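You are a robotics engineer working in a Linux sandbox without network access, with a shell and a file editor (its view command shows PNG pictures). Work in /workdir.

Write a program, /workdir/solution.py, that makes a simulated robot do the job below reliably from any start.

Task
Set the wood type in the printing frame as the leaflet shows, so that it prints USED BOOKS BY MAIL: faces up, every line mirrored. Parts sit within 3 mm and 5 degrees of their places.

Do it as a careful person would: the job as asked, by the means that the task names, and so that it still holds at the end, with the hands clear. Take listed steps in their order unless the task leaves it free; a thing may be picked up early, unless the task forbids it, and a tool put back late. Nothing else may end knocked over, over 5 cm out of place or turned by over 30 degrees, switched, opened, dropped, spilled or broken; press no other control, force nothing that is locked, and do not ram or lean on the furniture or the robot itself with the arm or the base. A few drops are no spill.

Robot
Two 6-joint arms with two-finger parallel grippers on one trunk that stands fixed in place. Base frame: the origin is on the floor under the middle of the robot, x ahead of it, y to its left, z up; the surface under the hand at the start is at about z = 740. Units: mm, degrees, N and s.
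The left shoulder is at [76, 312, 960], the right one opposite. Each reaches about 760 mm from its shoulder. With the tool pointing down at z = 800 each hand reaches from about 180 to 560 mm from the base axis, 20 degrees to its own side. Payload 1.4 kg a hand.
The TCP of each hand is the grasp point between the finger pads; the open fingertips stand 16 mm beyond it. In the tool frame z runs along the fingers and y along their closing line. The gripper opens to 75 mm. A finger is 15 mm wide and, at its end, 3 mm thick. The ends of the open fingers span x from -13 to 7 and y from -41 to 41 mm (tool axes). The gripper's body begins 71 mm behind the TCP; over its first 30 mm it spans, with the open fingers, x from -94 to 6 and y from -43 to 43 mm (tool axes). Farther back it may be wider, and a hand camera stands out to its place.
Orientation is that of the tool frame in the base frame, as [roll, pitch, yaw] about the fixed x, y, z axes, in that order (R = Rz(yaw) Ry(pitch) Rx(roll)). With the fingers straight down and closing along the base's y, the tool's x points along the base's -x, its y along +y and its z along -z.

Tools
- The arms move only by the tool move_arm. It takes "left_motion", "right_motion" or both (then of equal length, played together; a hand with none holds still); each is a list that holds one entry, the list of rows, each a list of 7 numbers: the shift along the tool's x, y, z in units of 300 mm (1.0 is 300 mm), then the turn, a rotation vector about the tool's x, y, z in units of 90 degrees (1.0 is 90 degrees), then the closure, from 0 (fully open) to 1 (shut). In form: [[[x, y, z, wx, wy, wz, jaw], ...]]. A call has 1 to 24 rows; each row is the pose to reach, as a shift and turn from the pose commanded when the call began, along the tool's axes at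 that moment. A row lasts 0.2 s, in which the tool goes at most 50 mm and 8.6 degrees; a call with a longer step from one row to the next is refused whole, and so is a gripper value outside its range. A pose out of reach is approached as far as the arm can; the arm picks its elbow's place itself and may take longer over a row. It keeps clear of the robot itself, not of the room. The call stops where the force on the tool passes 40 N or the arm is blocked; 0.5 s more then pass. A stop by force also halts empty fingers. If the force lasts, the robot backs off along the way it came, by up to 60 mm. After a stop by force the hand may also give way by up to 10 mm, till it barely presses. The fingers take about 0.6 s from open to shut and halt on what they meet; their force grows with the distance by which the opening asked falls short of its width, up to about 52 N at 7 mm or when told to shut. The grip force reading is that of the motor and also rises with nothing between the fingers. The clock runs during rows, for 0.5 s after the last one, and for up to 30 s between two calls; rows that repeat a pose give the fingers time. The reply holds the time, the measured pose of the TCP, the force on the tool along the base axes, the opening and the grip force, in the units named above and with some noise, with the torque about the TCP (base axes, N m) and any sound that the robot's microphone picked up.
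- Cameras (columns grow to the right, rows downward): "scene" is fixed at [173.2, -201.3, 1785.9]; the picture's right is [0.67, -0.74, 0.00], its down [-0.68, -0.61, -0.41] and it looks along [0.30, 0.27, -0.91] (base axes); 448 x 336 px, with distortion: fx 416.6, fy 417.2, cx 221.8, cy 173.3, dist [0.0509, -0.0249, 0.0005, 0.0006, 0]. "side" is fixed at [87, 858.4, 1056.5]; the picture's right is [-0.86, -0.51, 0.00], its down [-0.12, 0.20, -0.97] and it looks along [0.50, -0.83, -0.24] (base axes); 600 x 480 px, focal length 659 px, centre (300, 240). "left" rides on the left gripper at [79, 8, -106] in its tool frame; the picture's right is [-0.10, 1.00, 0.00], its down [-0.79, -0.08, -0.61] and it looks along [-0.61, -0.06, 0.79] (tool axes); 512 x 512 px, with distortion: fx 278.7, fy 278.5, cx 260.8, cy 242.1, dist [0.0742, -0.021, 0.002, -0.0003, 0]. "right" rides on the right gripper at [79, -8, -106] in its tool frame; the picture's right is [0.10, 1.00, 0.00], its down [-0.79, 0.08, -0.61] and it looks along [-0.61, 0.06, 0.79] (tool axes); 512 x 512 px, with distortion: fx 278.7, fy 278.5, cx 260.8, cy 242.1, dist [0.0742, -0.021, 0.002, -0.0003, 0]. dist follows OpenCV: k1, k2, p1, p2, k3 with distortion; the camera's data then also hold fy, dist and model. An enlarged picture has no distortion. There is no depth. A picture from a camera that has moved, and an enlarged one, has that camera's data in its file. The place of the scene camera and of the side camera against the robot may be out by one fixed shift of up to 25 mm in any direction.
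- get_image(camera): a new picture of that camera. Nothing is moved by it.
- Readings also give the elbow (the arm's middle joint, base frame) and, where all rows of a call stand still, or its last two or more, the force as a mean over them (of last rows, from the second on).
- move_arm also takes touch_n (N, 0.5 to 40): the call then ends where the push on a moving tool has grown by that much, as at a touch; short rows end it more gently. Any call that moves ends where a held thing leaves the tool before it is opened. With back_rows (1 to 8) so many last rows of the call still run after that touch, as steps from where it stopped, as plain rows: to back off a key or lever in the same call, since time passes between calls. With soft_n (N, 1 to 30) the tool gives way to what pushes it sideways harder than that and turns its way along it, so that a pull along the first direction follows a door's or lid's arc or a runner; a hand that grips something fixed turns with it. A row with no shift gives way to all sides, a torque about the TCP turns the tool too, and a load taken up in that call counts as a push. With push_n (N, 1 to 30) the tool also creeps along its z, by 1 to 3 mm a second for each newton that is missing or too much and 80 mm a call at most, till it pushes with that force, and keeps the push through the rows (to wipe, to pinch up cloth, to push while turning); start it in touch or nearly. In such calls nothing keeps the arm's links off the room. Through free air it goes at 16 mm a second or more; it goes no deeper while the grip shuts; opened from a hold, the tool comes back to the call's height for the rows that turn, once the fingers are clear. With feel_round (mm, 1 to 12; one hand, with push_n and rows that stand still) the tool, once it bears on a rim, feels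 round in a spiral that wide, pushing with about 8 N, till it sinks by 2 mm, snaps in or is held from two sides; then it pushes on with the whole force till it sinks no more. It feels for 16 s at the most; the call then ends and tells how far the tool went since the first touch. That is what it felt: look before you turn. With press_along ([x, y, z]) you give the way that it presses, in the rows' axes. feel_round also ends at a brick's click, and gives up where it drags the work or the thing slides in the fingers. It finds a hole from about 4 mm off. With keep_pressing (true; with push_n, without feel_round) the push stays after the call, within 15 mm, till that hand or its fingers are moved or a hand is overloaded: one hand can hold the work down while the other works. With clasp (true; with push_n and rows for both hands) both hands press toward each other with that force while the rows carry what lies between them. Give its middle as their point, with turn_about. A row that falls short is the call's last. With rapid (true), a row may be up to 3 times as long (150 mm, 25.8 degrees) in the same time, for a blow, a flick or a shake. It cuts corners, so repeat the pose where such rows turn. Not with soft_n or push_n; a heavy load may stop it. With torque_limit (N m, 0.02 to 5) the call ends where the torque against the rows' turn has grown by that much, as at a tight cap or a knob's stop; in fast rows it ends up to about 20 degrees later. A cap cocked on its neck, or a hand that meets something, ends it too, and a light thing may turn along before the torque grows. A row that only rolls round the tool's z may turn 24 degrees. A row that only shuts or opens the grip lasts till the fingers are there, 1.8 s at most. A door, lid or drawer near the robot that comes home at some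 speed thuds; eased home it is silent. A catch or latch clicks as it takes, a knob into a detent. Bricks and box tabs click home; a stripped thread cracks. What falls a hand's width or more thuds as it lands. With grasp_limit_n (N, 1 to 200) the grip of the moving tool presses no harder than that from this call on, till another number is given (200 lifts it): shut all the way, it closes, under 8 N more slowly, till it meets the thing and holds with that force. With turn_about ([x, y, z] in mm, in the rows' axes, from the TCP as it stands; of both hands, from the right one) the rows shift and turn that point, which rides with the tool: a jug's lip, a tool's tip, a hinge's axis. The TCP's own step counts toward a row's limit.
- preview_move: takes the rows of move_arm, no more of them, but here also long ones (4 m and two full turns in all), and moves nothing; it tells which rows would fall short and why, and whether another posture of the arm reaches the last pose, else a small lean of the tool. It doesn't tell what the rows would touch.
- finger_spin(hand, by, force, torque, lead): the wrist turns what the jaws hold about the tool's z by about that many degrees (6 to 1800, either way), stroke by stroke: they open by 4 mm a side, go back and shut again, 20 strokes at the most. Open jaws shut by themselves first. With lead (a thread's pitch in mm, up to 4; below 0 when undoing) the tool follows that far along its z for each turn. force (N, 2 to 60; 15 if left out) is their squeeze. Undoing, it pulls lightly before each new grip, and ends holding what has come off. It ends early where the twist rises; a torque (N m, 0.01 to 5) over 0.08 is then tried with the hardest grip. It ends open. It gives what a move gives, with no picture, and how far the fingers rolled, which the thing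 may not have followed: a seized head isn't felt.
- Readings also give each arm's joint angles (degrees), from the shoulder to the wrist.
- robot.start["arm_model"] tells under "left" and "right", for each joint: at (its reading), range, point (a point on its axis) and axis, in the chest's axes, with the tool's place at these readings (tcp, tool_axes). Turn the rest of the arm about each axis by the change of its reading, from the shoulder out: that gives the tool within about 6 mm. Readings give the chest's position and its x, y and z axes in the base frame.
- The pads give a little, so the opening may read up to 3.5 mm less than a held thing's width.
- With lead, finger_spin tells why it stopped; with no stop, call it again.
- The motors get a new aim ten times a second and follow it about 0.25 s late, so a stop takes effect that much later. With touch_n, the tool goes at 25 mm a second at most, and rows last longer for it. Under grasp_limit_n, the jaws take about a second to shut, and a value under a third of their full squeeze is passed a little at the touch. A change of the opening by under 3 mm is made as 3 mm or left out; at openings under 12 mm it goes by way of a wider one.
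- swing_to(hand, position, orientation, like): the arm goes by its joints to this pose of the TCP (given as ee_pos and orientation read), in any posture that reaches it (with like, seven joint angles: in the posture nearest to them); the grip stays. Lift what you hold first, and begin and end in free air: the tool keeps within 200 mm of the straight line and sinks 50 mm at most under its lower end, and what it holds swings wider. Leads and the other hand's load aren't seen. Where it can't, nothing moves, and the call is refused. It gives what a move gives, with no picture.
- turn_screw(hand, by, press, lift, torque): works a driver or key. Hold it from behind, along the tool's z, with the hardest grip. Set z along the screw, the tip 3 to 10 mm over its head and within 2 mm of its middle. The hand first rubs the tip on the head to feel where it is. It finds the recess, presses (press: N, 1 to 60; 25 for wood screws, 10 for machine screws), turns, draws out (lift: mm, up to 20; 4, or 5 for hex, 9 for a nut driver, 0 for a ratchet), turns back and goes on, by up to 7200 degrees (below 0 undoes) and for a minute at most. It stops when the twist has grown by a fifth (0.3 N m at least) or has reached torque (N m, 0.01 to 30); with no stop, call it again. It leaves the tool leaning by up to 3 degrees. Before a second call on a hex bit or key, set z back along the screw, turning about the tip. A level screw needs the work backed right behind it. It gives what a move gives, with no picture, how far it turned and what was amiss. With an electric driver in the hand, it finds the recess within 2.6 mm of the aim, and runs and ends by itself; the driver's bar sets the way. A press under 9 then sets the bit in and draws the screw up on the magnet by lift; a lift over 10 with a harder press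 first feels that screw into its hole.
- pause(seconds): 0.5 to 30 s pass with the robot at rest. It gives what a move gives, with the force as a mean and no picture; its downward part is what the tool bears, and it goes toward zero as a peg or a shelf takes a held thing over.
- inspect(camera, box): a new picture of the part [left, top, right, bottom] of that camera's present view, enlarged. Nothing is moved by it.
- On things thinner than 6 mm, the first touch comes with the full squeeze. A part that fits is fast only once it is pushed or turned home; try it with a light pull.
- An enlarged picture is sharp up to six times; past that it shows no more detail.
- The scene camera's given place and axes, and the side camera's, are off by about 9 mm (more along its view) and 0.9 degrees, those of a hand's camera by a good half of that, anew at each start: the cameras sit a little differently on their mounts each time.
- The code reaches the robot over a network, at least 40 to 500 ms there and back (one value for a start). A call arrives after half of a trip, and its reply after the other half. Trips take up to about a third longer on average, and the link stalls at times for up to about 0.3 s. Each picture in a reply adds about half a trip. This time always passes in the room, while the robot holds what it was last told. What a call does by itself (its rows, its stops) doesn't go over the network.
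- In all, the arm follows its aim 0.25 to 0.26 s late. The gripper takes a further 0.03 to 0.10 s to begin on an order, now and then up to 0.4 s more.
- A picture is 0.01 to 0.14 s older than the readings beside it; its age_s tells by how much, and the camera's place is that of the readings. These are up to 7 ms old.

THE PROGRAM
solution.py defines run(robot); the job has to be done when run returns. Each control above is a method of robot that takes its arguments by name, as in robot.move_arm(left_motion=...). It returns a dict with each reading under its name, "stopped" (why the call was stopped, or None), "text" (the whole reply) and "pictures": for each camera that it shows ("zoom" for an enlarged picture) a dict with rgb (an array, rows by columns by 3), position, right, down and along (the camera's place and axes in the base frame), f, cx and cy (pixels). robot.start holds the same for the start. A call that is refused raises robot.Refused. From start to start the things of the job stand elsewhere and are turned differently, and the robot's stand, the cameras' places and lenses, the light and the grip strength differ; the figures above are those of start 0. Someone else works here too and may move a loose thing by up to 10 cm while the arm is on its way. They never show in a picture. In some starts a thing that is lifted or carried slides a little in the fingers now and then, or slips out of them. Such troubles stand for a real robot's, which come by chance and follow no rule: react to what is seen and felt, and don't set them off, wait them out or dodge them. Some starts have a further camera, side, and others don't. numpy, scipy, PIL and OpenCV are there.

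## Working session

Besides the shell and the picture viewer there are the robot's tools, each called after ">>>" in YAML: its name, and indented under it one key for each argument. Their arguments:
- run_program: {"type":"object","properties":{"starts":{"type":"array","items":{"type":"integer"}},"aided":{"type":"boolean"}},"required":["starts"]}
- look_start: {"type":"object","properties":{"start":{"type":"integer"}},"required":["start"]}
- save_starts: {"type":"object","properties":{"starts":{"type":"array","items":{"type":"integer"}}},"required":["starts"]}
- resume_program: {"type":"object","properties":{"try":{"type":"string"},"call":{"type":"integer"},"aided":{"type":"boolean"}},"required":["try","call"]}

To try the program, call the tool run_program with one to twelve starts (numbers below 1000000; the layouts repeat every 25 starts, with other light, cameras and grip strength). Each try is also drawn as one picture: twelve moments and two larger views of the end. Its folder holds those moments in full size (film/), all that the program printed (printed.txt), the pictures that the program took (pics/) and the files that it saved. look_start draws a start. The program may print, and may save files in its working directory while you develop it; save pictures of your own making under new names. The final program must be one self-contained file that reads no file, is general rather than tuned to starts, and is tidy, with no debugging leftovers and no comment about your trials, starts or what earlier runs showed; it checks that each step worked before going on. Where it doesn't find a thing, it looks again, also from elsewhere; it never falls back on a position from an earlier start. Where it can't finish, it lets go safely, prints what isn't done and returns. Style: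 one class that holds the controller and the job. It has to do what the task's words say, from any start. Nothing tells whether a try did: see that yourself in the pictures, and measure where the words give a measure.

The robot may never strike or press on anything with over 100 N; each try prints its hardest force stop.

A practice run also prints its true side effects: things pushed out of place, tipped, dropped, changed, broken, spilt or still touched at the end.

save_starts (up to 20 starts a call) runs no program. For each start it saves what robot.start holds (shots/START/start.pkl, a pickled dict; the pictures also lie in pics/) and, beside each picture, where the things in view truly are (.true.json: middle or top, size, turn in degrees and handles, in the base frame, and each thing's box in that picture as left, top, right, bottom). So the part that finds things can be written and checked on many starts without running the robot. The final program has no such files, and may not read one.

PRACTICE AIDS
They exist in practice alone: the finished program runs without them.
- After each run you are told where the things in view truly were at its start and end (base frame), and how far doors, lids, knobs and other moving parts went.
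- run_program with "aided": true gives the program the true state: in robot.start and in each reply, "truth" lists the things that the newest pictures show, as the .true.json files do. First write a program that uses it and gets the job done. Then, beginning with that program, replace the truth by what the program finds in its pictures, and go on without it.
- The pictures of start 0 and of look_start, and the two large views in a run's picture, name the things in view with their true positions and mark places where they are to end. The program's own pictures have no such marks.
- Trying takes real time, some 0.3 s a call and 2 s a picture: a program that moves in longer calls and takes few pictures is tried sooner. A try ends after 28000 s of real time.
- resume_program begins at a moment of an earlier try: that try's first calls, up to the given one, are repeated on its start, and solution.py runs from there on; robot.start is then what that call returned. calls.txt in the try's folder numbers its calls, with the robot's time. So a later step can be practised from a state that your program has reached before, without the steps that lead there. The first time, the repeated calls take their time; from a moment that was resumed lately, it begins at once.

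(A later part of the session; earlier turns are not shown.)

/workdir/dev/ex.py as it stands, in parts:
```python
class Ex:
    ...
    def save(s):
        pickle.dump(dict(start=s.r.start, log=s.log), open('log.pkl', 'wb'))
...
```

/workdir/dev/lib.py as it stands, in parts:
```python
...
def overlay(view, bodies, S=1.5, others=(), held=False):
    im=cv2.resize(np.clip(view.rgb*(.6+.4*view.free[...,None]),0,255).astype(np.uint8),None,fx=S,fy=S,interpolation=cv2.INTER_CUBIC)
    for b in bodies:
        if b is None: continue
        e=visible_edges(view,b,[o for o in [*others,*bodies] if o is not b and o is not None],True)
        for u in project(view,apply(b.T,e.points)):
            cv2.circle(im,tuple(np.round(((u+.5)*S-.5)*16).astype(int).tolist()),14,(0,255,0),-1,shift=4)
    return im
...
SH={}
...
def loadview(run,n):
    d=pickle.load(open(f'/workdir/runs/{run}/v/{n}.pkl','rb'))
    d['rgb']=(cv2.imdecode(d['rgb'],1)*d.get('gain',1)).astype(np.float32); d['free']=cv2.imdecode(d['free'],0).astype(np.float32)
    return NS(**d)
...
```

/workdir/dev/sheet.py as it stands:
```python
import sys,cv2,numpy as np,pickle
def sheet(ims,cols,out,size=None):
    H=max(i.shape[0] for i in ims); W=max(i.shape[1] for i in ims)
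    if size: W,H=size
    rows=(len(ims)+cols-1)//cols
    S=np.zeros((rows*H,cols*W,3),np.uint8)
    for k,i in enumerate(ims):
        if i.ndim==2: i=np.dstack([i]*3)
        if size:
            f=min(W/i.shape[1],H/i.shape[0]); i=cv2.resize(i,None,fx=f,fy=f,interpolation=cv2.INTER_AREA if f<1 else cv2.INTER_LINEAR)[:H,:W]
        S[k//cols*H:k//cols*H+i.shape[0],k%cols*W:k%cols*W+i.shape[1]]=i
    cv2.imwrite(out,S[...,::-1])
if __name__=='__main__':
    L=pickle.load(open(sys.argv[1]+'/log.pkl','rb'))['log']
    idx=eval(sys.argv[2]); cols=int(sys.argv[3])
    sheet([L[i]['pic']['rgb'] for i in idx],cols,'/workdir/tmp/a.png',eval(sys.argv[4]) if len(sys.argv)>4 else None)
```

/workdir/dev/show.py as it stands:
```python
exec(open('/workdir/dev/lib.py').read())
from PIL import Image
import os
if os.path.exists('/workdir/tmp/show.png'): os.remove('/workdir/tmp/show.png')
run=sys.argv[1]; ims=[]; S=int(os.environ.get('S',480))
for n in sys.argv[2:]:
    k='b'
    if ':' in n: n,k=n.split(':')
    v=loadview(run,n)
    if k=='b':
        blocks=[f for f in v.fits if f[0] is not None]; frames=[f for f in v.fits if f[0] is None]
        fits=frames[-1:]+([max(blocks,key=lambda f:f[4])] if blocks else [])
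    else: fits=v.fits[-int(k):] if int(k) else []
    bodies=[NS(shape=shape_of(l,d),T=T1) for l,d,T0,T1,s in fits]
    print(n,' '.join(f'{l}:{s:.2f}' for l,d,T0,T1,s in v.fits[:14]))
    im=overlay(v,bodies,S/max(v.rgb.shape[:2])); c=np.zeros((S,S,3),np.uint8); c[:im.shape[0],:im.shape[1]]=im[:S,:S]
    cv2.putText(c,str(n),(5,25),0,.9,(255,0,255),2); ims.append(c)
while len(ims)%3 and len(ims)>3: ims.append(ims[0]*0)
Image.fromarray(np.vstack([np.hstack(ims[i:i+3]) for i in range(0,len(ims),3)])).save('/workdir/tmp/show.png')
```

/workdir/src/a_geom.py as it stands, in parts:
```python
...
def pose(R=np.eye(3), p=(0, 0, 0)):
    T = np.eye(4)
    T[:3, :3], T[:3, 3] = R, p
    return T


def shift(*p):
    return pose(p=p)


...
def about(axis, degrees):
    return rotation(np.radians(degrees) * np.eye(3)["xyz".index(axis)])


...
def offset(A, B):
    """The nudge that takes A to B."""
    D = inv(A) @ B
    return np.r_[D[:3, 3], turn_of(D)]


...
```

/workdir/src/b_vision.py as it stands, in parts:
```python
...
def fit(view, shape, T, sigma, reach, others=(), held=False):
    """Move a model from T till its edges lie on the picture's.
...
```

```bash
cd /workdir && for r in 019_start0 019_start1; do echo == $r; grep -E "^\S+ \S+ (advance|CK take)|!! (see_row|drive|lower|pick|align|sight|measure|put_down|insert|advance)" runs/$r/log.txt | awk '{k=$1; if (k!=p || $0 ~ /slot/) print; p=k}' | cut -c1-120 | head -48; done
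```

```text
== 019_start0
[0 0s] CK take_stock
[114 193s] advance slot(star,-67,59)
[133 230s] advance slot(star,-67,59)
[152 260s] advance slot(D,-38,59)
[175 299s] advance slot(E,-14,59)
[211 351s] advance slot(S,9,59)
[237 390s] advance slot(U,35,59)
[265 430s] advance slot(star,65,59)
[280 458s]   !! put_down RuntimeError('something is under the right hand')
[310 500s] advance slot(star,65,59)
[329 536s] advance slot(large S,-68,0)
[347 564s] advance slot(large S,-68,0)
[364 592s] advance slot(large K,-38,0)
[400 644s] advance slot(large O,-4,0)
[431 690s] advance slot(large O,32,0)
[450 724s] advance slot(large B,65,0)
[476 766s] advance slot(L,-72,-59)
[494 798s] advance slot(L,-72,-59)
[525 839s] advance slot(I,-54,-59)
[541 865s]   !! put_down RuntimeError('something is under the right hand')
[566 911s] advance slot(I,-54,-59)
[593 950s] advance slot(A,-34,-59)
[618 991s]     !! see_row RuntimeError('the frame is no longer where it stood')
[641 1034s] advance slot(A,-34,-59)
[671 1079s] advance slot(M,-2,-59)
[688 1108s] advance slot(M,-2,-59)
[698 1125s]      !! see_row RuntimeError('the frame is no longer where it stood')
[719 1163s] advance slot(M,-2,-59)
[734 1186s]      !! see_row RuntimeError('the frame is no longer where it stood')
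[754 1231s] advance slot(M,-2,-59)
[768 1255s] advance slot(M,-2,-59)
[799 1299s]    !! align RuntimeError('the M block cannot be brought over its slot')
[799 1299s]   !! insert RuntimeError('the M block cannot be brought over its slot')
[799 1299s]  !! advance RuntimeError('the M block cannot be brought over its slot')
[820 1337s] advance slot(M,-2,-59)
[857 1387s]    !! align RuntimeError('the M block cannot be brought over its slot')
[857 1387s]   !! insert RuntimeError('the M block cannot be brought over its slot')
[857 1387s]  !! advance RuntimeError('the M block cannot be brought over its slot')
[877 1430s] advance slot(M,-2,-59)
[902 1469s]     !! see_row RuntimeError('the frame is no longer where it stood')
[923 1508s] advance slot(M,-2,-59)
[948 1548s] advance slot(blank,22,-59)
[965 1577s] advance slot(blank,22,-59)
[986 1609s] advance slot(Y,43,-59)
[1003 1637s]     !! see_row RuntimeError('the frame is no longer where it stood')
[1026 1677s] advance slot(blank,22,-59)
[1042 1707s] advance slot(blank,22,-59)
[1055 1740s] advance slot(Y,43,-59)
== 019_start1
[0 0s] CK take_stock
[111 204s] advance slot(star,-67,59)
[124 242s] advance slot(star,-67,59)
[141 272s] advance slot(D,-38,59)
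[165 320s] advance slot(E,-14,59)
[188 365s] advance slot(S,9,59)
[207 401s] advance slot(U,35,59)
[229 437s] advance slot(star,65,59)
[246 470s] advance slot(star,65,59)
[266 506s] advance slot(large S,-68,0)
[282 539s] advance slot(large S,-68,0)
[304 575s] advance slot(large K,-38,0)
[331 629s] advance slot(large O,-4,0)
[356 676s] advance slot(large O,32,0)
[384 731s] advance slot(large B,65,0)
[407 776s] advance slot(L,-72,-59)
[424 810s] advance slot(L,-72,-59)
[437 833s]      !! see_row RuntimeError('the frame is no longer where it stood')
[458 868s] advance slot(L,-72,-59)
[476 909s]     !! see_row RuntimeError('the frame is no longer where it stood')
[496 940s] advance slot(L,-72,-59)
[509 970s]     !! see_row RuntimeError('the frame is no longer where it stood')
[531 1007s] advance slot(L,-72,-59)
[546 1043s]     !! see_row RuntimeError('the frame is no longer where it stood')
[567 1073s] advance slot(L,-72,-59)
[584 1109s]     !! see_row RuntimeError('the frame is no longer where it stood')
[605 1143s] advance slot(L,-72,-59)
[619 1178s]     !! see_row RuntimeError('the frame is no longer where it stood')
[640 1209s] advance slot(L,-72,-59)
[651 1235s]      !! see_row RuntimeError('the frame is no longer where it stood')
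[672 1269s] advance slot(L,-72,-59)
[688 1306s]     !! see_row RuntimeError('the frame is no longer where it stood')
[708 1336s] advance slot(L,-72,-59)
[725 1370s]     !! see_row RuntimeError('the frame is no longer where it stood')
[746 1404s] advance slot(L,-72,-59)
[768 1449s]     !! see_row RuntimeError('the frame is no longer where it stood')
[789 1479s] advance slot(L,-72,-59)
[798 1501s]    !! drive RuntimeError('the right arm stopped: stopped in row 6 (right hand): the held thing left the tool
[814 1522s] advance slot(L,-72,-59)
[830 1556s]     !! see_row RuntimeError('the frame is no longer where it stood')
[851 1590s] advance slot(L,-72,-59)
[872 1633s]     !! see_row RuntimeError('the frame is no longer where it stood')
[894 1665s] advance slot(L,-72,-59)
[908 1696s]     !! see_row RuntimeError('the frame is no longer where it stood')
[930 1733s] advance slot(L,-72,-59)
[947 1772s]     !! see_row RuntimeError('the frame is no longer where it stood')
[967 1802s] advance slot(L,-72,-59)
[981 1833s]     !! see_row RuntimeError('the frame is no longer where it stood')
```

```bash
cd /workdir && python3 dev/show.py 019_start1 437 476 509 && cp tmp/show.png tmp/a.png && python3 dev/show.py 019_start0 618 698 902 && python3 -c "
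from PIL import Image
a,b=Image.open('tmp/a.png'),Image.open('tmp/show.png');W=Image.new('RGB',(a.width,a.height*2));W.paste(a,(0,0));W.paste(b,(0,a.height));W.save('tmp/show.png')"; grep -E "^\[(27[4-9]|280|54[01]) " runs/019_start0/log.txt | cut -c1-220;  grep -E "^\[(77[6-9]|78.|79.) " runs/019_start0/log.txt | grep -v look | cut -c1-200
```

```text
437 None:0.52 None:0.49
476 None:0.02 None:0.02
509 None:0.04 None:0.00
618 None:0.44 None:0.48
698 None:0.31 None:0.49
902 None:0.33 None:0.35
[274 447s]   drive right 1 <[ 632.2 -180.5  771.8] ty2.1 t28.1> miss [-0.  -0.6  1.4] [0.1 0.2 0. ] lead [-0.4 -0.2  0.6 -0.   0.2  0.1] F [-0.8, -0.7, 0.2] w 48.4
[275 448s]   drive right 1 <[ 632.2 -180.5  771.8] ty2.1 t28.1> miss [-0.  -0.6  1.4] [0.1 0.2 0.1] lead [-0.4  0.3 -0.8 -0.1  0.1  0. ] F [-1.5, 0.7, -0.1] w 48.4
[276 450s]   grip right (0, 20) 31.4 20.7
[277 452s]   drive right 1 <[ 631.5 -181.   812. ] ty2.2 t28.0> miss [-0.5 -0.  -3.1] [-0.   0.3 -0. ] lead [ 0.1  0.4  2.2 -0.1 -0.2  0. ] F [1.4, 0.2, -0.2] w 30.8
[277 452s]   -> True
[277 452s]  put_down right <[371. 188. 740.] y-60.0 t0.0>
[278 456s]   drive right 15 <[364.6 184.3 796.9] ty30.0 t28.1> miss [-0.9  0.4  2.4] [-0.2  0.1  0.2] lead [ 0.9 -0.1 -0.2  0.1 -0.3 -0.2] F [-1.4, -0.7, 0.1] w 30.8
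[279 456s]   look right [369.8 188.2 786.1] 50 f 777
[279 456s]   hold [  0.   -5.7 -26.4 -28.1  -0.   -0. ] score 0.46 9
[280 458s]   drive right 1 <[364.6 184.3 765.4] ty30.0 t28.1> miss [ 2.5  3.2 10.1] [ 0.8 -0.8 -0.1] lead [ 0.9 -0.1 -0.2  0.1 -0.3 -0.2] F [-3.5, -3.0, 11.3] w 31.1
[280 458s]   !! put_down RuntimeError('something is under the right hand')
[280 458s]  !! advance RuntimeError('something is under the right hand')
[280 458s] CK take_stock
[280 458s] take_stock
[280 458s]  free_hands
[540 863s]   look right [ 417.7 -235.4  783.1] 50 f 777
[540 863s]   hold [ -0.3  -5.9 -28.3 -29.7  -0.1   0.3] score 0.78 9
[541 865s]   drive right 1 <[ 409.1 -235.3  767. ] ty-0.3 t29.7> miss [6.1 0.5 5.8] [ 0.  -1.3 -0.4] lead [-0.8 -0.7 -0.3 -0.   0.  -0.2] F [-3.8, -1.3, 11.5] w 12.3
[541 865s]   !! put_down RuntimeError('something is under the right hand')
[541 865s]  !! advance RuntimeError('something is under the right hand')
[541 865s] CK take_stock
[541 865s] take_stock
[541 865s]  free_hands
[776 1271s]   drive right 1 <[ 323.5 -138.   813. ] ty-60.3 t0.1> miss [ 0.1 -0.2 -1. ] [ 0.  -0.1 -0.3] lead [-0.9 -0.1  1.2  0.  -0.2  0. ] F [-0.7, 0.4, -1.0] w 35.3
[776 1271s]   -> True
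[776 1271s]  CK insert
[776 1271s]  insert right slot(M,-2,-59)
[777 1274s]   drive right 12 <[379.9 -33.  805.5] ty3.7 t9.0> miss [ 0.1 -0.   1.8] [-0.1 -0.2 -0.3] lead [-0.9 -0.  -0.6  0.1 -0.   0.4] F [-0.7, -0.3, 1.0] w 35.3
[777 1274s]   align right slot(M,-2,-59) <[  3.4 -56.1  38.8] y0.0 t9.0> [2.50,4,4,3,..]
[778 1274s]     row [-3.5  1.3 -0.7  0.2  0.2  0.3] 0.99
[778 1274s]     hold [ -0.    0.2 -25.6  -0.3   5.2   0.7] score 0.75 11
[778 1274s]    held [ 6.6  1.2 36.   8.4  4.8  0.4]
[779 1277s]    drive right 1 <[376.7 -32.2 803. ] ty2.9 t10.8> miss [-1.1  0.4 -1.9] [0.1 0.2 0.5] lead [ 0.2 -0.5  1.2  0.  -0.2 -0.1] F [1.5, 0.6, 0.0] w 35.3
[780 1278s]    drive right 1 <[376.7 -32.2 803. ] ty2.9 t10.8> miss [-0.5 -0.4 -0.9] [ 0.  -0.3  0.2] lead [ 0.7 -0.1  2.1 -0.   0.  -0.3] F [0.9, 0.4, -1.0] w 35.3
[781 1279s]    drive right 1 <[376.7 -32.2 803. ] ty2.9 t10.8> miss [0.9 0.4 1.1] [ 0.1 -0.3 -0.1] lead [-0.2 -0.5  1.  -0.1  0.3 -0.1] F [0.0, -0.6, -0.1] w 35.3
[782 1280s]    drive right 1 <[376.7 -32.2 803. ] ty2.9 t10.8> miss [0.5 0.3 0.9] [-0.1  0.  -0.1] lead [-0.6 -0.7  0.1 -0.   0.3  0. ] F [0.0, 1.3, 0.7] w 35.3
[783 1280s]     row [-2.6  0.6 -0.8  0.3  0.2  0.3] 0.98
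[783 1280s]     hold [  0.7  -0.2 -25.4  -0.4   1.1   0.5] score 0.92 5
[783 1280s]    held [ 5.8  3.1 33.2  8.7 -4.1 -0.6]
[784 1282s]    drive right 1 <[378.6 -32.6 802.7] ty3.4 t9.8> miss [ 0.5 -0.5 -0.3] [-0.   0.2 -0.4] lead [-1.1 -0.3  0.4  0.   0.1  0.4] F [0.7, -0.3, -0.3] w 35.3
[785 1283s]    drive right 1 <[378.6 -32.6 802.7] ty3.4 t9.8> miss [ 0.   0.2 -0.3] [-0.   0.1  0.1] lead [-1.1 -0.4  0.6  0.   0.1  0.4] F [-1.4, 0.1, 0.1] w 35.3
[786 1283s]     row [-3.4  0.8 -0.6  0.2  0.1  0.2] 0.97
[786 1283s]     hold [ -0.    0.3 -25.8  -0.5   5.6   0.9] score 0.83 7
[786 1283s]    held [ 5.6  2.8 30.9  9.   4.6  0.9]
[787 1286s]    drive right 1 <[376.4 -33.  803.2] ty2.6 t11.1> miss [-0.7 -0.3 -1. ] [0.2 0.3 0.3] lead [-0.4 -0.1  1.6 -0.1 -0.2  0.1] F [0.6, -0.1, -0.2] w 35.3
[788 1287s]    drive right 1 <[376.4 -33.  803.2] ty2.6 t11.1> miss [-0.4  0.2  0.1] [-0.1  0.1  0.4] lead [-0.  -0.3  1.5 -0.  -0.3 -0.3] F [0.1, -0.5, -0.9] w 35.3
[789 1288s]    drive right 1 <[376.4 -33.  803.2] ty2.6 t11.1> miss [-0.1 -0.2 -0.3] [-0.   0.1 -0.2] lead [ 0.1 -0.1  1.7  0.  -0.4 -0.1] F [-1.1, -0.4, -0.4] w 35.3
[790 1288s]     row [-3.5  0.9 -0.5  0.1  0.1 -0.1] 0.56
[790 1288s]     hold [  1.    0.3 -25.2  -0.6   1.    0.3] score 0.91 5
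[790 1288s]    held [ 6.7  2.  32.   9.  -4.4 -1. ]
[791 1290s]    drive right 1 <[377.  -32.7 803. ] ty3.3 t9.8> miss [1.2 0.2 1.4] [-0.1 -0.7 -0.2] lead [-1.1 -0.2  0.4  0.1  0.3  0.1] F [-0.9, 0.2, 0.5] w 35.3
[792 1291s]    drive right 1 <[377.  -32.7 803. ] ty3.3 t9.8> miss [ 0.2 -0.4  0.3] [ 0.1  0.2 -0. ] lead [-1.3  0.2  0.1  0.   0.1  0.2] F [-0.2, 0.0, -0.2] w 35.3
[793 1291s]     row [-1.9  0.1 -0.9  0.3  0.2  0.1] 0.96
[793 1291s]     hold [ -0.2  -0.1 -25.4  -0.7   5.2   0.6] score 0.77 11
[793 1291s]    held [ 2.6  2.7 32.5  8.9  4.2  0.4]
[794 1293s]    drive right 1 <[378.2 -33.3 802.5] ty2.8 t11.1> miss [-1.6 -0.6 -1.8] [0.1 0.2 0.2] lead [ 0.3  0.8  1.8 -0.  -0.1 -0. ] F [0.1, -0.1, -0.7] w 35.3
[795 1294s]    drive right 1 <[378.2 -33.3 802.5] ty2.8 t11.1> miss [1.2 0.9 1.2] [0.2 0.  0.2] lead [-0.9 -0.1  0.7 -0.2 -0.2 -0.2] F [-0.8, -1.3, -0.7] w 35.3
[796 1296s]    drive right 1 <[378.2 -33.3 802.5] ty2.8 t11.1> miss [-0.9 -0.4 -1.1] [-0.2 -0.1 -0.2] lead [-0.   0.3  1.7 -0.  -0.1 -0. ] F [0.1, 0.5, -0.4] w 35.3
[797 1296s]    drive right 1 <[378.2 -33.3 802.5] ty2.8 t11.1> miss [1.3 0.5 1.1] [-0.  -0.2 -0.2] lead [-1.3 -0.3  0.7  0.   0.   0.2] F [-1.1, -0.1, 0.7] w 35.3
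[798 1296s]     row [-3.3  0.9 -0.7  0.4  0.1  0.2] 0.94
[798 1296s]     hold [  0.7   0.  -25.3  -0.7   1.1   0.3] score 0.87 5
[798 1296s]    held [ 9.   2.3 32.9  8.9 -4.2 -1. ]
[799 1299s]    drive right 1 <[377.9 -32.7 802.6] ty3.6 t10.1> miss [-0.2  0.1  0.5] [ 0.1 -0.1  0.2] lead [-1.1 -0.4  0.2 -0.1  0.1  0. ] F [0.8, -0.4, 0.9] w 35.3
[799 1299s]    !! align RuntimeError('the M block cannot be brought over its slot')
[799 1299s]   !! insert RuntimeError('the M block cannot be brought over its slot')
[799 1299s]  !! advance RuntimeError('the M block cannot be brought over its slot')
[799 1299s] CK take_stock
[799 1299s] take_stock
[799 1299s]  free_hands
```

View /workdir/tmp/show.png

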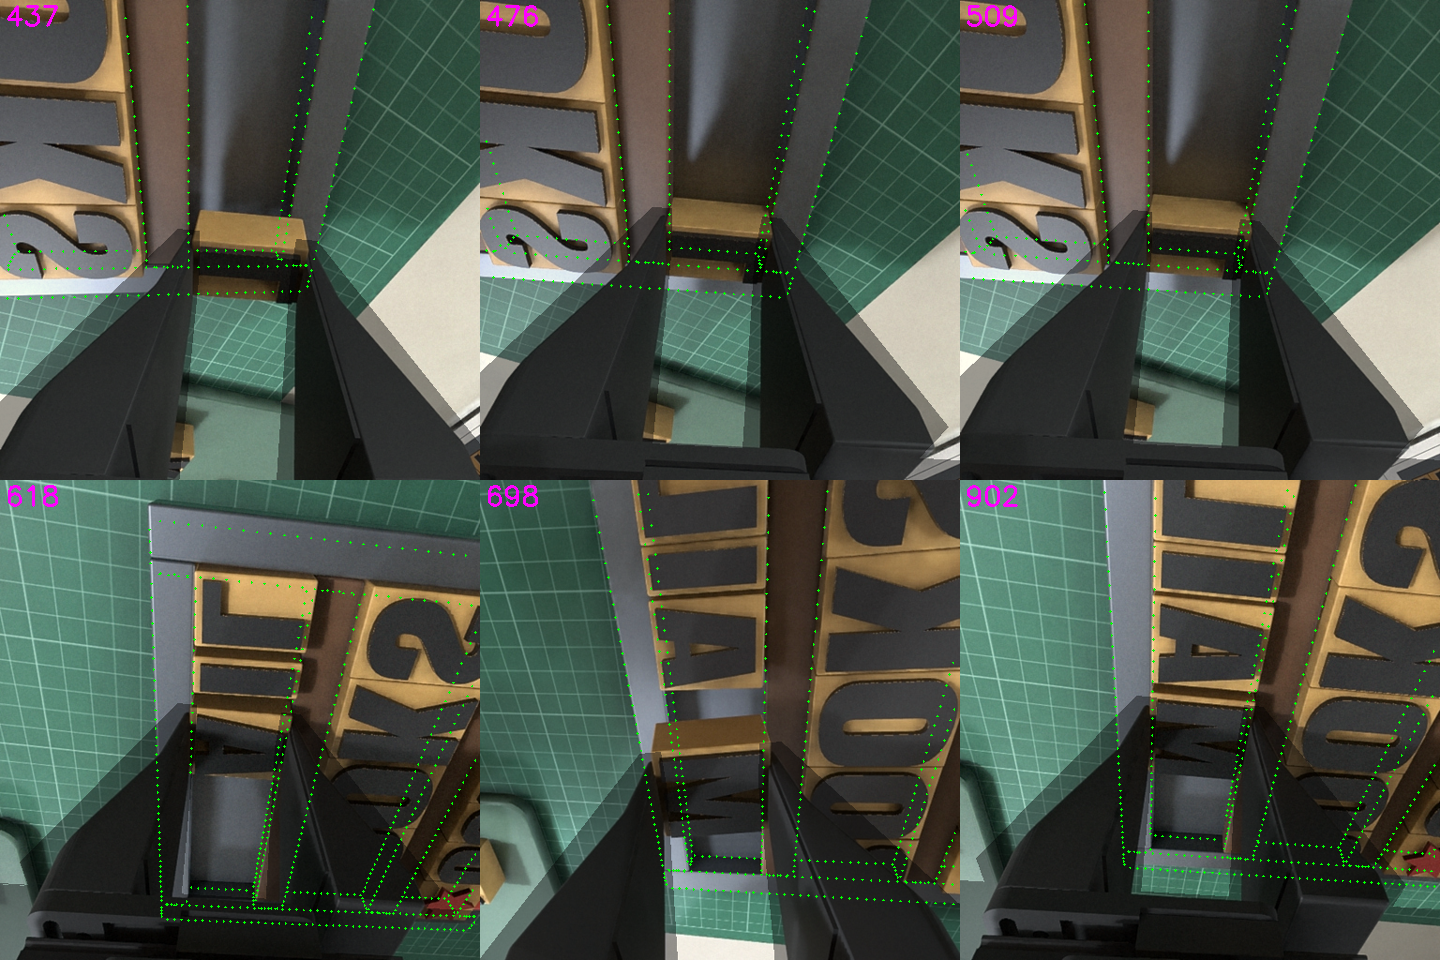

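```bash
cd /workdir && python3 dev/show.py 019_start0 783 786 790 279 540 793
```

```text
783 None:0.91 None:0.98 M:0.78 M:0.55 M:0.92
786 None:0.85 None:0.97 M:0.79 M:0.79 M:0.52 M:0.81 M:0.83
790 None:0.66 None:0.56 M:0.79 M:0.54 M:0.91
279 *:0.13 *:0.09 *:0.08 *:0.21 *:0.46 *:0.16 *:0.06 *:0.04 *:0.12
540 I:0.78 I:0.64 I:0.54 I:0.78 I:0.65 I:0.58 I:0.78 I:0.57 I:0.40
793 None:0.99 None:0.96 M:0.76 M:0.73 M:0.51 M:0.76 M:0.77 M:0.36 M:0.72 M:0.55 M:0.50
```

View /workdir/tmp/show.png

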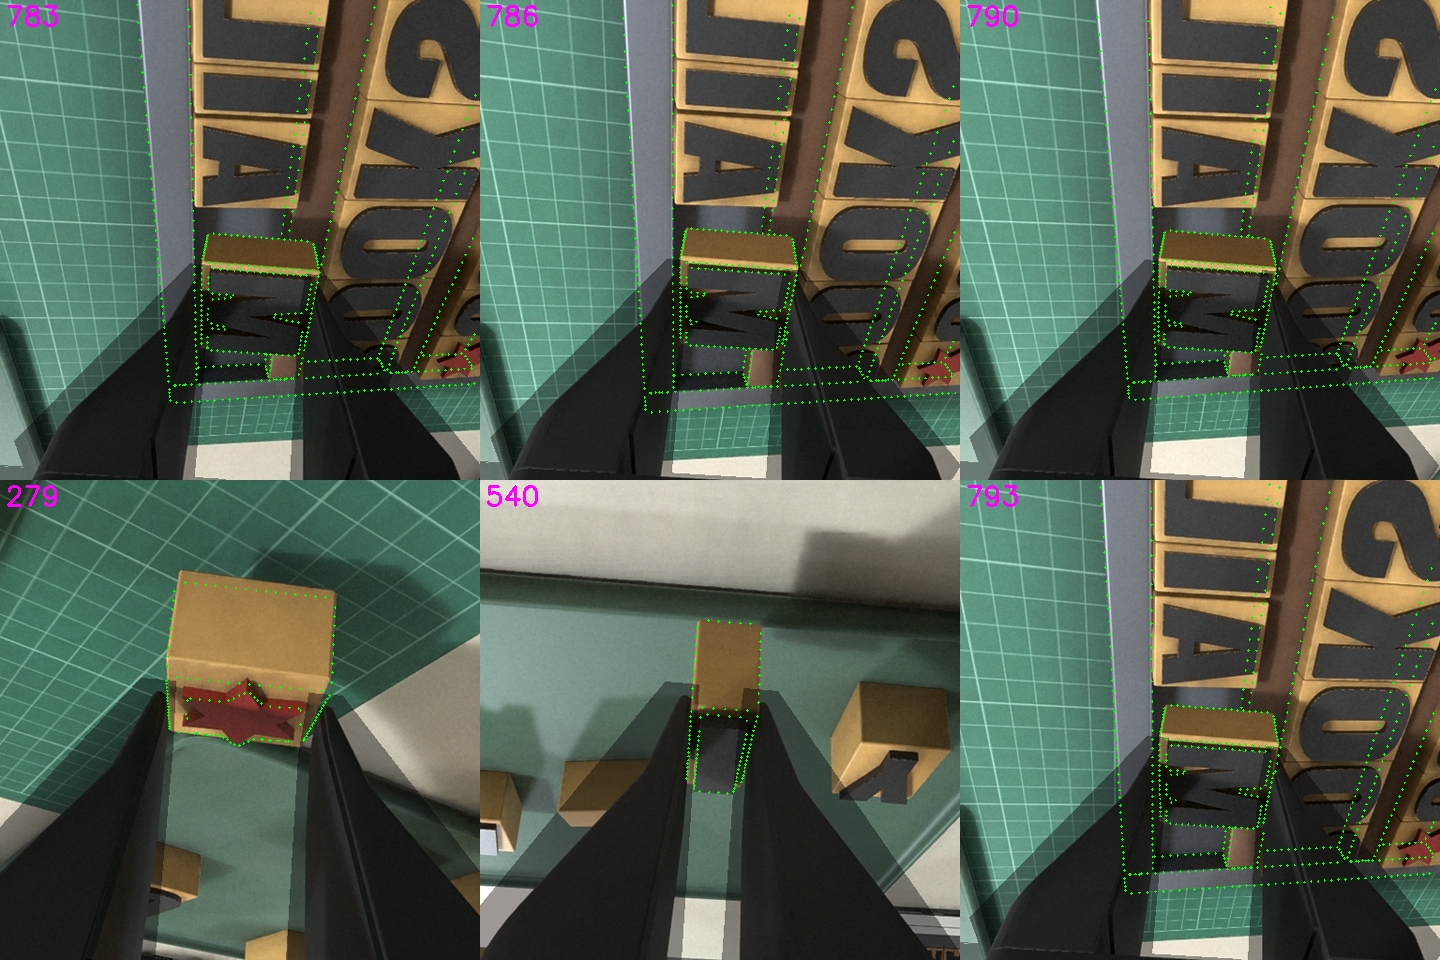

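```bash
cd /workdir && cat > dev/t17.py <<'E'
exec(open('/workdir/dev/lib.py').read())
from PIL import Image
v=loadview('019_start0',279); l,d,T0,T1,s=v.fits[0]
res=[]
t=time.time()
for dy,dz,sw in product((-6,0,6),(4,0,-4,-8,-12),(0,12,-12,24,-24)):
    G=T0@shift(0,dy,dz+14)@pose(about('x',sw))@shift(0,0,-14)
    b=fit(v,SH[l,d],G,[1.5,4,4,6,1.5,1.5],3.5,held=True); res.append((b.score,(dy,dz,sw),offset(T0,b.T),b))
print((time.time()-t)/len(res))
res.sort(key=lambda r:-r[0])
for r in res[:14]: print(round(r[0],2),r[1],r[2])
Image.fromarray(overlay(v,[res[0][3]],1)).save('tmp/show.png')
E
python3 dev/t17.py; grep -h " hold \[" runs/019_start*/log.txt | awk '{print $0}' | sed 's/.*hold/hold/' | awk '{s=$(NF-1); b=int(s*10)/10; c[b]++} END{for(k in c) print k,c[k]}' | sort
```

```text
0.024469664891560872
0.98 (-6, -4, 0) [ -0.95  -2.41 -11.21  -6.34   2.11  -0.63]
0.98 (-6, -12, -12) [ -0.91  -2.5  -11.21  -6.54   1.97  -0.64]
0.98 (-6, -12, 0) [ -0.95  -2.37 -11.25  -6.32   2.11  -0.62]
0.98 (6, -8, -12) [ -0.94  -2.35 -11.27  -6.35   2.07  -0.63]
0.98 (-6, -8, -12) [ -0.9   -2.54 -11.19  -6.58   1.94  -0.64]
0.98 (0, -12, -12) [ -0.93  -2.4  -11.25  -6.42   2.04  -0.64]
0.97 (-6, -8, 0) [ -0.95  -2.39 -11.23  -6.33   2.11  -0.62]
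0.97 (6, -12, -12) [ -0.94  -2.31 -11.3   -6.33   2.07  -0.63]
0.97 (0, -8, -12) [ -0.93  -2.44 -11.23  -6.45   2.02  -0.64]
0.97 (-6, -4, -12) [ -0.89  -2.62 -11.15  -6.64   1.88  -0.65]
0.96 (6, -12, 0) [ -0.96  -1.94 -11.5   -5.98   2.2   -0.57]
0.96 (0, -12, 0) [ -0.97  -2.27 -11.29  -6.21   2.18  -0.61]
0.96 (0, -8, 0) [ -0.97  -2.29 -11.28  -6.23   2.18  -0.61]
0.5 (-6, -12, -24) [  0.15 -10.97 -10.56 -24.38   1.2   -0.73]
0.3 1
0.4 1
0.5 2
0.6 5
0.7 32
0.8 61
0.9 124
1 12
```

View /workdir/tmp/show.png

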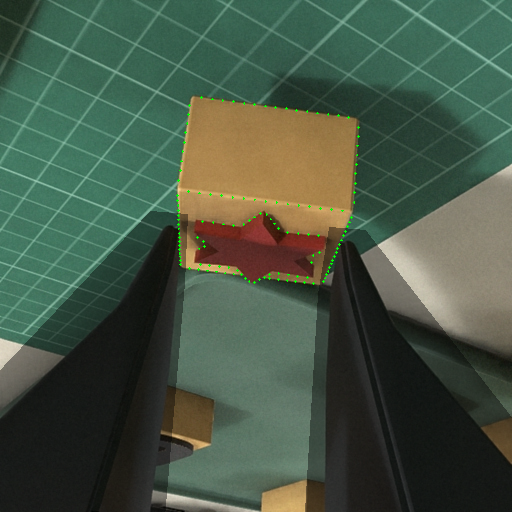

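```bash
cd /workdir && awk -F'[][ ]' '$2>=975 && $2<=1130' runs/019_start0/log.txt | grep -E "seat slot\((blank|Y|B|M)|!!|advance|identify.*shape|plan|-> \{cost|held " | cut -c1-190 | head -50; echo; grep "seat slot" runs/019_start0/log.txt | awk '{n=$4; sub(/slot\(/,"",n); sub(/,.*/,"",n); if(n=="large"){n=$5; sub(/,.*/,"",n); n="L" n}; if ($0 ~ /True/) {t[n]++; s[n]+=$NF; if(!(n in m)||$NF<m[n]) m[n]=$NF} else {if($NF>f[n]) f[n]=$NF}} END{for(k in t) printf "%s n=%d mean=%.2f min=%.2f maxfalse=%.2f\n",k,t[k],s[k]/t[k],m[k],f[k]}'
```

```text
[975 1595s]    held [ 7.6  1.6 33.2  8.3  0.4 -0.8]
[980 1600s]    held [ 4.8  2.8 17.2  8.7 -0.  -0.2]
[982 1605s]   held [ 8.  -0.4  4.4  1.4 -1.4  0.3]
[986 1609s]   seat slot(blank,22,-59) True [ 1.6 -0.2  0.9  0.2  0.1  0.3] 0.96
[986 1609s] CK advance
[986 1609s] advance slot(Y,43,-59)
[986 1609s]  plan {shape=Y T=<[ 481.4 -179.9  745.1] y-91.2 t0.7> score=0.98} slot(Y,43,-59)
[986 1609s]   -> {cost=0.07 way={arm=right hold=<[-1.9 -0.  27.1] ty-0.0 t0.6> width=36.00 slack=8 cost=0.07 direct=True} rest=None}
[999 1630s]    held [ 7.   2.  31.   8.6  0.7 -0.1]
[1001 1632s]    held [ 5.   2.2 18.4  9.1 -0.4  0.2]
[1003 1637s]     !! see_row RuntimeError('the frame is no longer where it stood')
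[1003 1637s]    !! see_held RuntimeError('the frame is no longer where it stood')
[1003 1637s]   !! insert RuntimeError('the frame is no longer where it stood')
[1003 1637s]  !! advance RuntimeError('the frame is no longer where it stood')
[1017 1669s]   seat slot(M,-2,-59) True [ 0.5 -0.1 -0.7  0.1 -0.3  0.2] 0.94
[1017 1669s]   seat slot(blank,22,-59) False [ 0.2  0.   0.  -0.  -0.   0.1] 0.0
[1017 1669s]   seat slot(Y,43,-59) False [ 1.7  0.3  0.1 -0.3  0.2  0. ] 0.0
[1017 1669s]   seat slot(B,68,-59) False [ 3.6  0.3  0.  -0.3 -0.  -0.1] 0.0
[1022 1677s]    identify [ 470.5 -234.   740. ] {shape=Y T=<[ 469.4 -234.2  745.2] y-0.3 t0.7> score=0.98} [('Y', 36, 0, 0.98)]
[1023 1677s]    identify [474.2 327.  740. ] {shape=B T=<[474.  327.2 744.9] y-86.4 t0.9> score=0.99} [('B', 36, -86, 0.99), ('B', 36, 93, 0.79)]
[1026 1677s]    identify [738.2 -58.9 740. ] {shape=blank T=<[741.4 -54.3 742.2] y1.1 t0.4> score=0.60} [(' ', 36, 1, 0.6), (' ', 36, -179, 0.6)]
[1026 1677s] CK advance
[1026 1677s] advance slot(blank,22,-59)
[1026 1677s]  plan {shape=blank T=<[741.4 -54.3 742.2] y-178.9 t0.4> score=0.60} slot(blank,22,-59)
[1026 1677s]   -> {cost=inf way=None rest=None}
[1026 1677s]  !! advance RuntimeError('the blank block cannot be gripped')
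[1033 1699s]   seat slot(M,-2,-59) True [ 0.8 -0.   0.1  0.1 -0.9  0.1] 0.96
[1033 1699s]   seat slot(blank,22,-59) False [ 4.   0.   0.  -0.   0.  -0.1] 0.0
[1033 1699s]   seat slot(Y,43,-59) False [ 1.7  0.2  0.1 -0.3  0.2  0. ] 0.0
[1033 1699s]   seat slot(B,68,-59) False [ 3.9  0.2  0.  -0.3 -0.  -0.1] 0.0
[1038 1707s]    identify [ 470.5 -234.   740. ] {shape=Y T=<[ 469.4 -234.2  745.2] y-0.3 t0.7> score=0.99} [('Y', 36, 0, 0.99)]
[1039 1707s]    identify [474.2 327.  740. ] {shape=B T=<[474.1 327.2 744.8] y-86.4 t0.9> score=0.99} [('B', 36, -86, 0.99), ('B', 36, 93, 0.78)]
[1042 1707s]    identify [738.2 -58.9 740. ] {shape=blank T=<[741.4 -54.2 742.2] y-178.9 t0.5> score=0.60} [(' ', 36, 1, 0.6), (' ', 36, -179, 0.6)]
[1042 1707s] CK advance
[1042 1707s] advance slot(blank,22,-59)
[1042 1707s]  plan {shape=blank T=<[741.4 -54.2 742.2] y-178.9 t0.5> score=0.60} slot(blank,22,-59)
[1042 1707s]   -> {cost=inf way=None rest=None}
[1042 1707s]  !! advance RuntimeError('the blank block cannot be gripped')
[1046 1720s]   seat slot(M,-2,-59) True [ 0.2 -0.2 -0.4  0.  -0.1  0.2] 0.91
[1046 1720s]   seat slot(blank,22,-59) True [ 1.9 -0.   0.4 -0.2  0.   0.5] 1.0
[1046 1720s]   seat slot(Y,43,-59) False [-0.5 -0.  -0.   0.  -0.2  0.2] 0.02
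[1046 1720s]   seat slot(B,68,-59) False [ 4. -0. -0. -0.  0.  0.] 0.0
[1049 1733s]   seat slot(Y,43,-59) False [ 3.7  0.2  0.  -0.3 -0.   0. ] 0.0
[1049 1733s]   seat slot(B,68,-59) False [-0.   0.3  0.  -0.3 -0.1 -0.1] 0.0
[1054 1740s]    identify [ 469.8 -234.   740. ] {shape=Y T=<[ 469.4 -234.2  745.1] y-0.3 t0.7> score=0.99} [('Y', 36, 0, 0.99)]
[1055 1740s]    identify [474.2 327.  740. ] {shape=B T=<[474.  327.2 744.8] y-86.4 t0.9> score=0.99} [('B', 36, -86, 0.99), ('B', 36, 94, 0.8)]
[1055 1740s] CK advance
[1055 1740s] advance slot(Y,43,-59)
[1055 1740s]  plan {shape=Y T=<[ 469.4 -234.2  745.1] y-0.3 t0.7> score=0.99} slot(Y,43,-59)
[1055 1740s]   -> {cost=0.00 way={arm=right hold=<[-1.9 -0.  27.1] ty0.0 t0.6> width=36.00 slack=8 cost=0.00 direct=True} rest=None}

A n=22 mean=0.96 min=0.90 maxfalse=0.13
star n=49 mean=0.98 min=0.90 maxfalse=0.19
LS n=24 mean=0.97 min=0.90 maxfalse=0.01
D n=25 mean=0.91 min=0.74 maxfalse=0.00
E n=25 mean=0.99 min=0.94 maxfalse=0.00
S n=25 mean=0.95 min=0.88 maxfalse=0.00
U n=25 mean=0.98 min=0.69 maxfalse=0.00
I n=23 mean=0.99 min=0.79 maxfalse=0.24
LK n=24 mean=0.97 min=0.86 maxfalse=0.01
blank n=5 mean=0.93 min=0.73 maxfalse=0.40
Y n=8 mean=0.89 min=0.73 maxfalse=0.07
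L n=24 mean=0.99 min=0.92 maxfalse=0.00
M n=17 mean=0.92 min=0.82 maxfalse=0.27
LB n=24 mean=0.97 min=0.93 maxfalse=0.03
LO n=48 mean=0.99 min=0.98 maxfalse=0.01
```

```bash
cd /workdir && awk -F'[][ ]' '$2>=1003 && $2<=1018' runs/019_start0/log.txt | grep -v "seat slot" | cut -c1-170 | head -40; cat > dev/t18.py <<'E'
exec(open('/workdir/dev/lib.py').read())
from PIL import Image
ims=[]
for n in (1017,1046):
    v=loadview('019_start0',n)
    bs=[NS(shape=SH[l,d],T=T1) for l,d,T0,T1,s in v.fits if l==' ']
    ims.append(cv2.resize(overlay(v,bs[-1:],1.5),(768,768)))
Image.fromarray(np.hstack(ims)).save('tmp/show.png')
E
python3 dev/t18.py
```

```text
[1003 1637s]     look right [421.2 -28.6 759. ] 90 f 436
[1003 1637s]     !! see_row RuntimeError('the frame is no longer where it stood')
[1003 1637s]    !! see_held RuntimeError('the frame is no longer where it stood')
[1003 1637s]   !! insert RuntimeError('the frame is no longer where it stood')
[1003 1637s]  !! advance RuntimeError('the frame is no longer where it stood')
[1003 1637s] CK take_stock
[1003 1637s] take_stock
[1003 1637s]  free_hands
[1004 1639s]   drive right 1 <[422.2 -29.4 812.3] ty3.8 t1.5> miss [ 0.1  0.1 -1.2] [0.1 0.1 0.1] lead [-0.6 -0.5  2.   0.  -0.1  0.1] F [0.9, 0.5, 0.1] w 35.6
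[1004 1639s]   put_down right <[ 465.  -235.   740.1] y0.1 t0.5>
[1005 1642s]    drive right 8 <[ 462.1 -234.8  797.2] ty-0.0 t0.8> miss [0.4 0.2 2.1] [ 0.2 -0.4 -0.1] lead [-0.9 -0.8 -0.1 -0.2  0.2  0.1] F [-0.4, -0.7, 1.0] w 35.6
[1006 1642s]    look right [ 462.8 -234.5  784.4] 50 f 777
[1006 1642s]    hold [  2.5  -0.2 -26.4  -0.5   1.4  -0. ] score 0.94 1
[1007 1644s]    drive right 1 <[ 461.9 -234.8  766. ] ty0.1 t1.4> miss [-0.7 -0.1  2.3] [ 0.1 -0.  -0.1] lead [-0.9 -0.8 -0.1 -0.2  0.2  0.1] F [-0.3, -0.4, 5.6] w 35.6
[1007 1644s]    release right 8
[1008 1645s]     grip right (np.float64(52.0),) 52.4 0.1
[1009 1647s]     drive right 1 <[ 461.6 -234.8  802.1] ty0.0 t1.4> miss [-0.6  0.1 -2.3] [ 0. -0.  0.] lead [-0.3 -0.8  2.2 -0.2  0.3  0.1] F [0.3, -0.1, 0.2] w 52.4
[1009 1647s]  find_frame
[1010 1650s]   drive right 10 <[ 260. -400.  910.] ty0.0 t0.0> miss [0.8 0.1 1.1] [-0.4  0.4 -0.2] lead [-1.1 -0.9  1.1  0.2 -0.1  0.3] F [0.2, -0.9, 0.1] w 52.4
[1011 1650s]   look scene [430.   0. 740.] 300 f 587
[1011 1650s]   spot_frame view [430.   0. 740.] 240 range(0, 360, 6)
[1011 1650s]    -> {T=<[374.9  27.9 740.2] y3.7 t0.8> score=0.95}
[1012 1650s]   look scene [374.9  27.9 740.2] 150 f 1172
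[1012 1650s]   spot_frame view [374.9  27.9 740.2] 15 [3.74]
[1012 1650s]    -> {T=<[376.   29.3 735. ] y3.5 t0.3> score=0.90}
[1012 1650s]  CK proofread
[1012 1650s]  proofread
[1013 1658s]   drive left 14 <[382.7   2.  888.5] ty-60.6 t0.0> miss [-0.1 -0.1  1. ] [-0.  -0.  -0.1] lead [-0.7  0.3 -0.4  0.1  0.   0.1] F [-1.2, 1.1, 0.2] w 52.4
[1014 1658s]   look left [376.   29.3 740. ] 135 f 371
[1014 1658s]   spot_frame view [376.   29.3 740. ] 20 [3.54]
[1015 1664s]   drive left 14 <[260. 400. 910.] ty0.0 t0.0> miss [-0.6 -1.2 -1.9] [0.3 0.2 0.3] lead [-0.2  1.5  1.6 -0.2 -0.2 -0.2] F [1.0, -0.2, 0.1] w 52.4
[1016 1669s]   drive right 18 <[360.2  52.8 888.9] ty106.2 t0.0> miss [-0.7  0.8  0.3] [ 0.4 -0.2  0.2] lead [-0.4 -1.7  0.9 -0.2  0.1  0.1] F [-0.1, 0.0, 0.8] w 52.4
[1017 1669s]   look right [376.   29.3 740. ] 135 f 405
[1017 1669s]   spot_frame view [376.   29.3 740. ] 20 [3.54]
[1017 1669s]    -> {T=<[374.4  27.7 741.2] y3.8 t0.2> score=1.00}
[1017 1669s]  CK survey
[1017 1669s]  survey
[1018 1677s]   drive right 18 <[ 260. -400.  910.] ty0.0 t0.0> miss [-0.8 -0.3 -0.2] [-0.3  0.1  0.2] lead [ 0.5 -1.4  1.   0.   0.  -0.1] F [0.5, -0.8, -0.5] w 52.4
```

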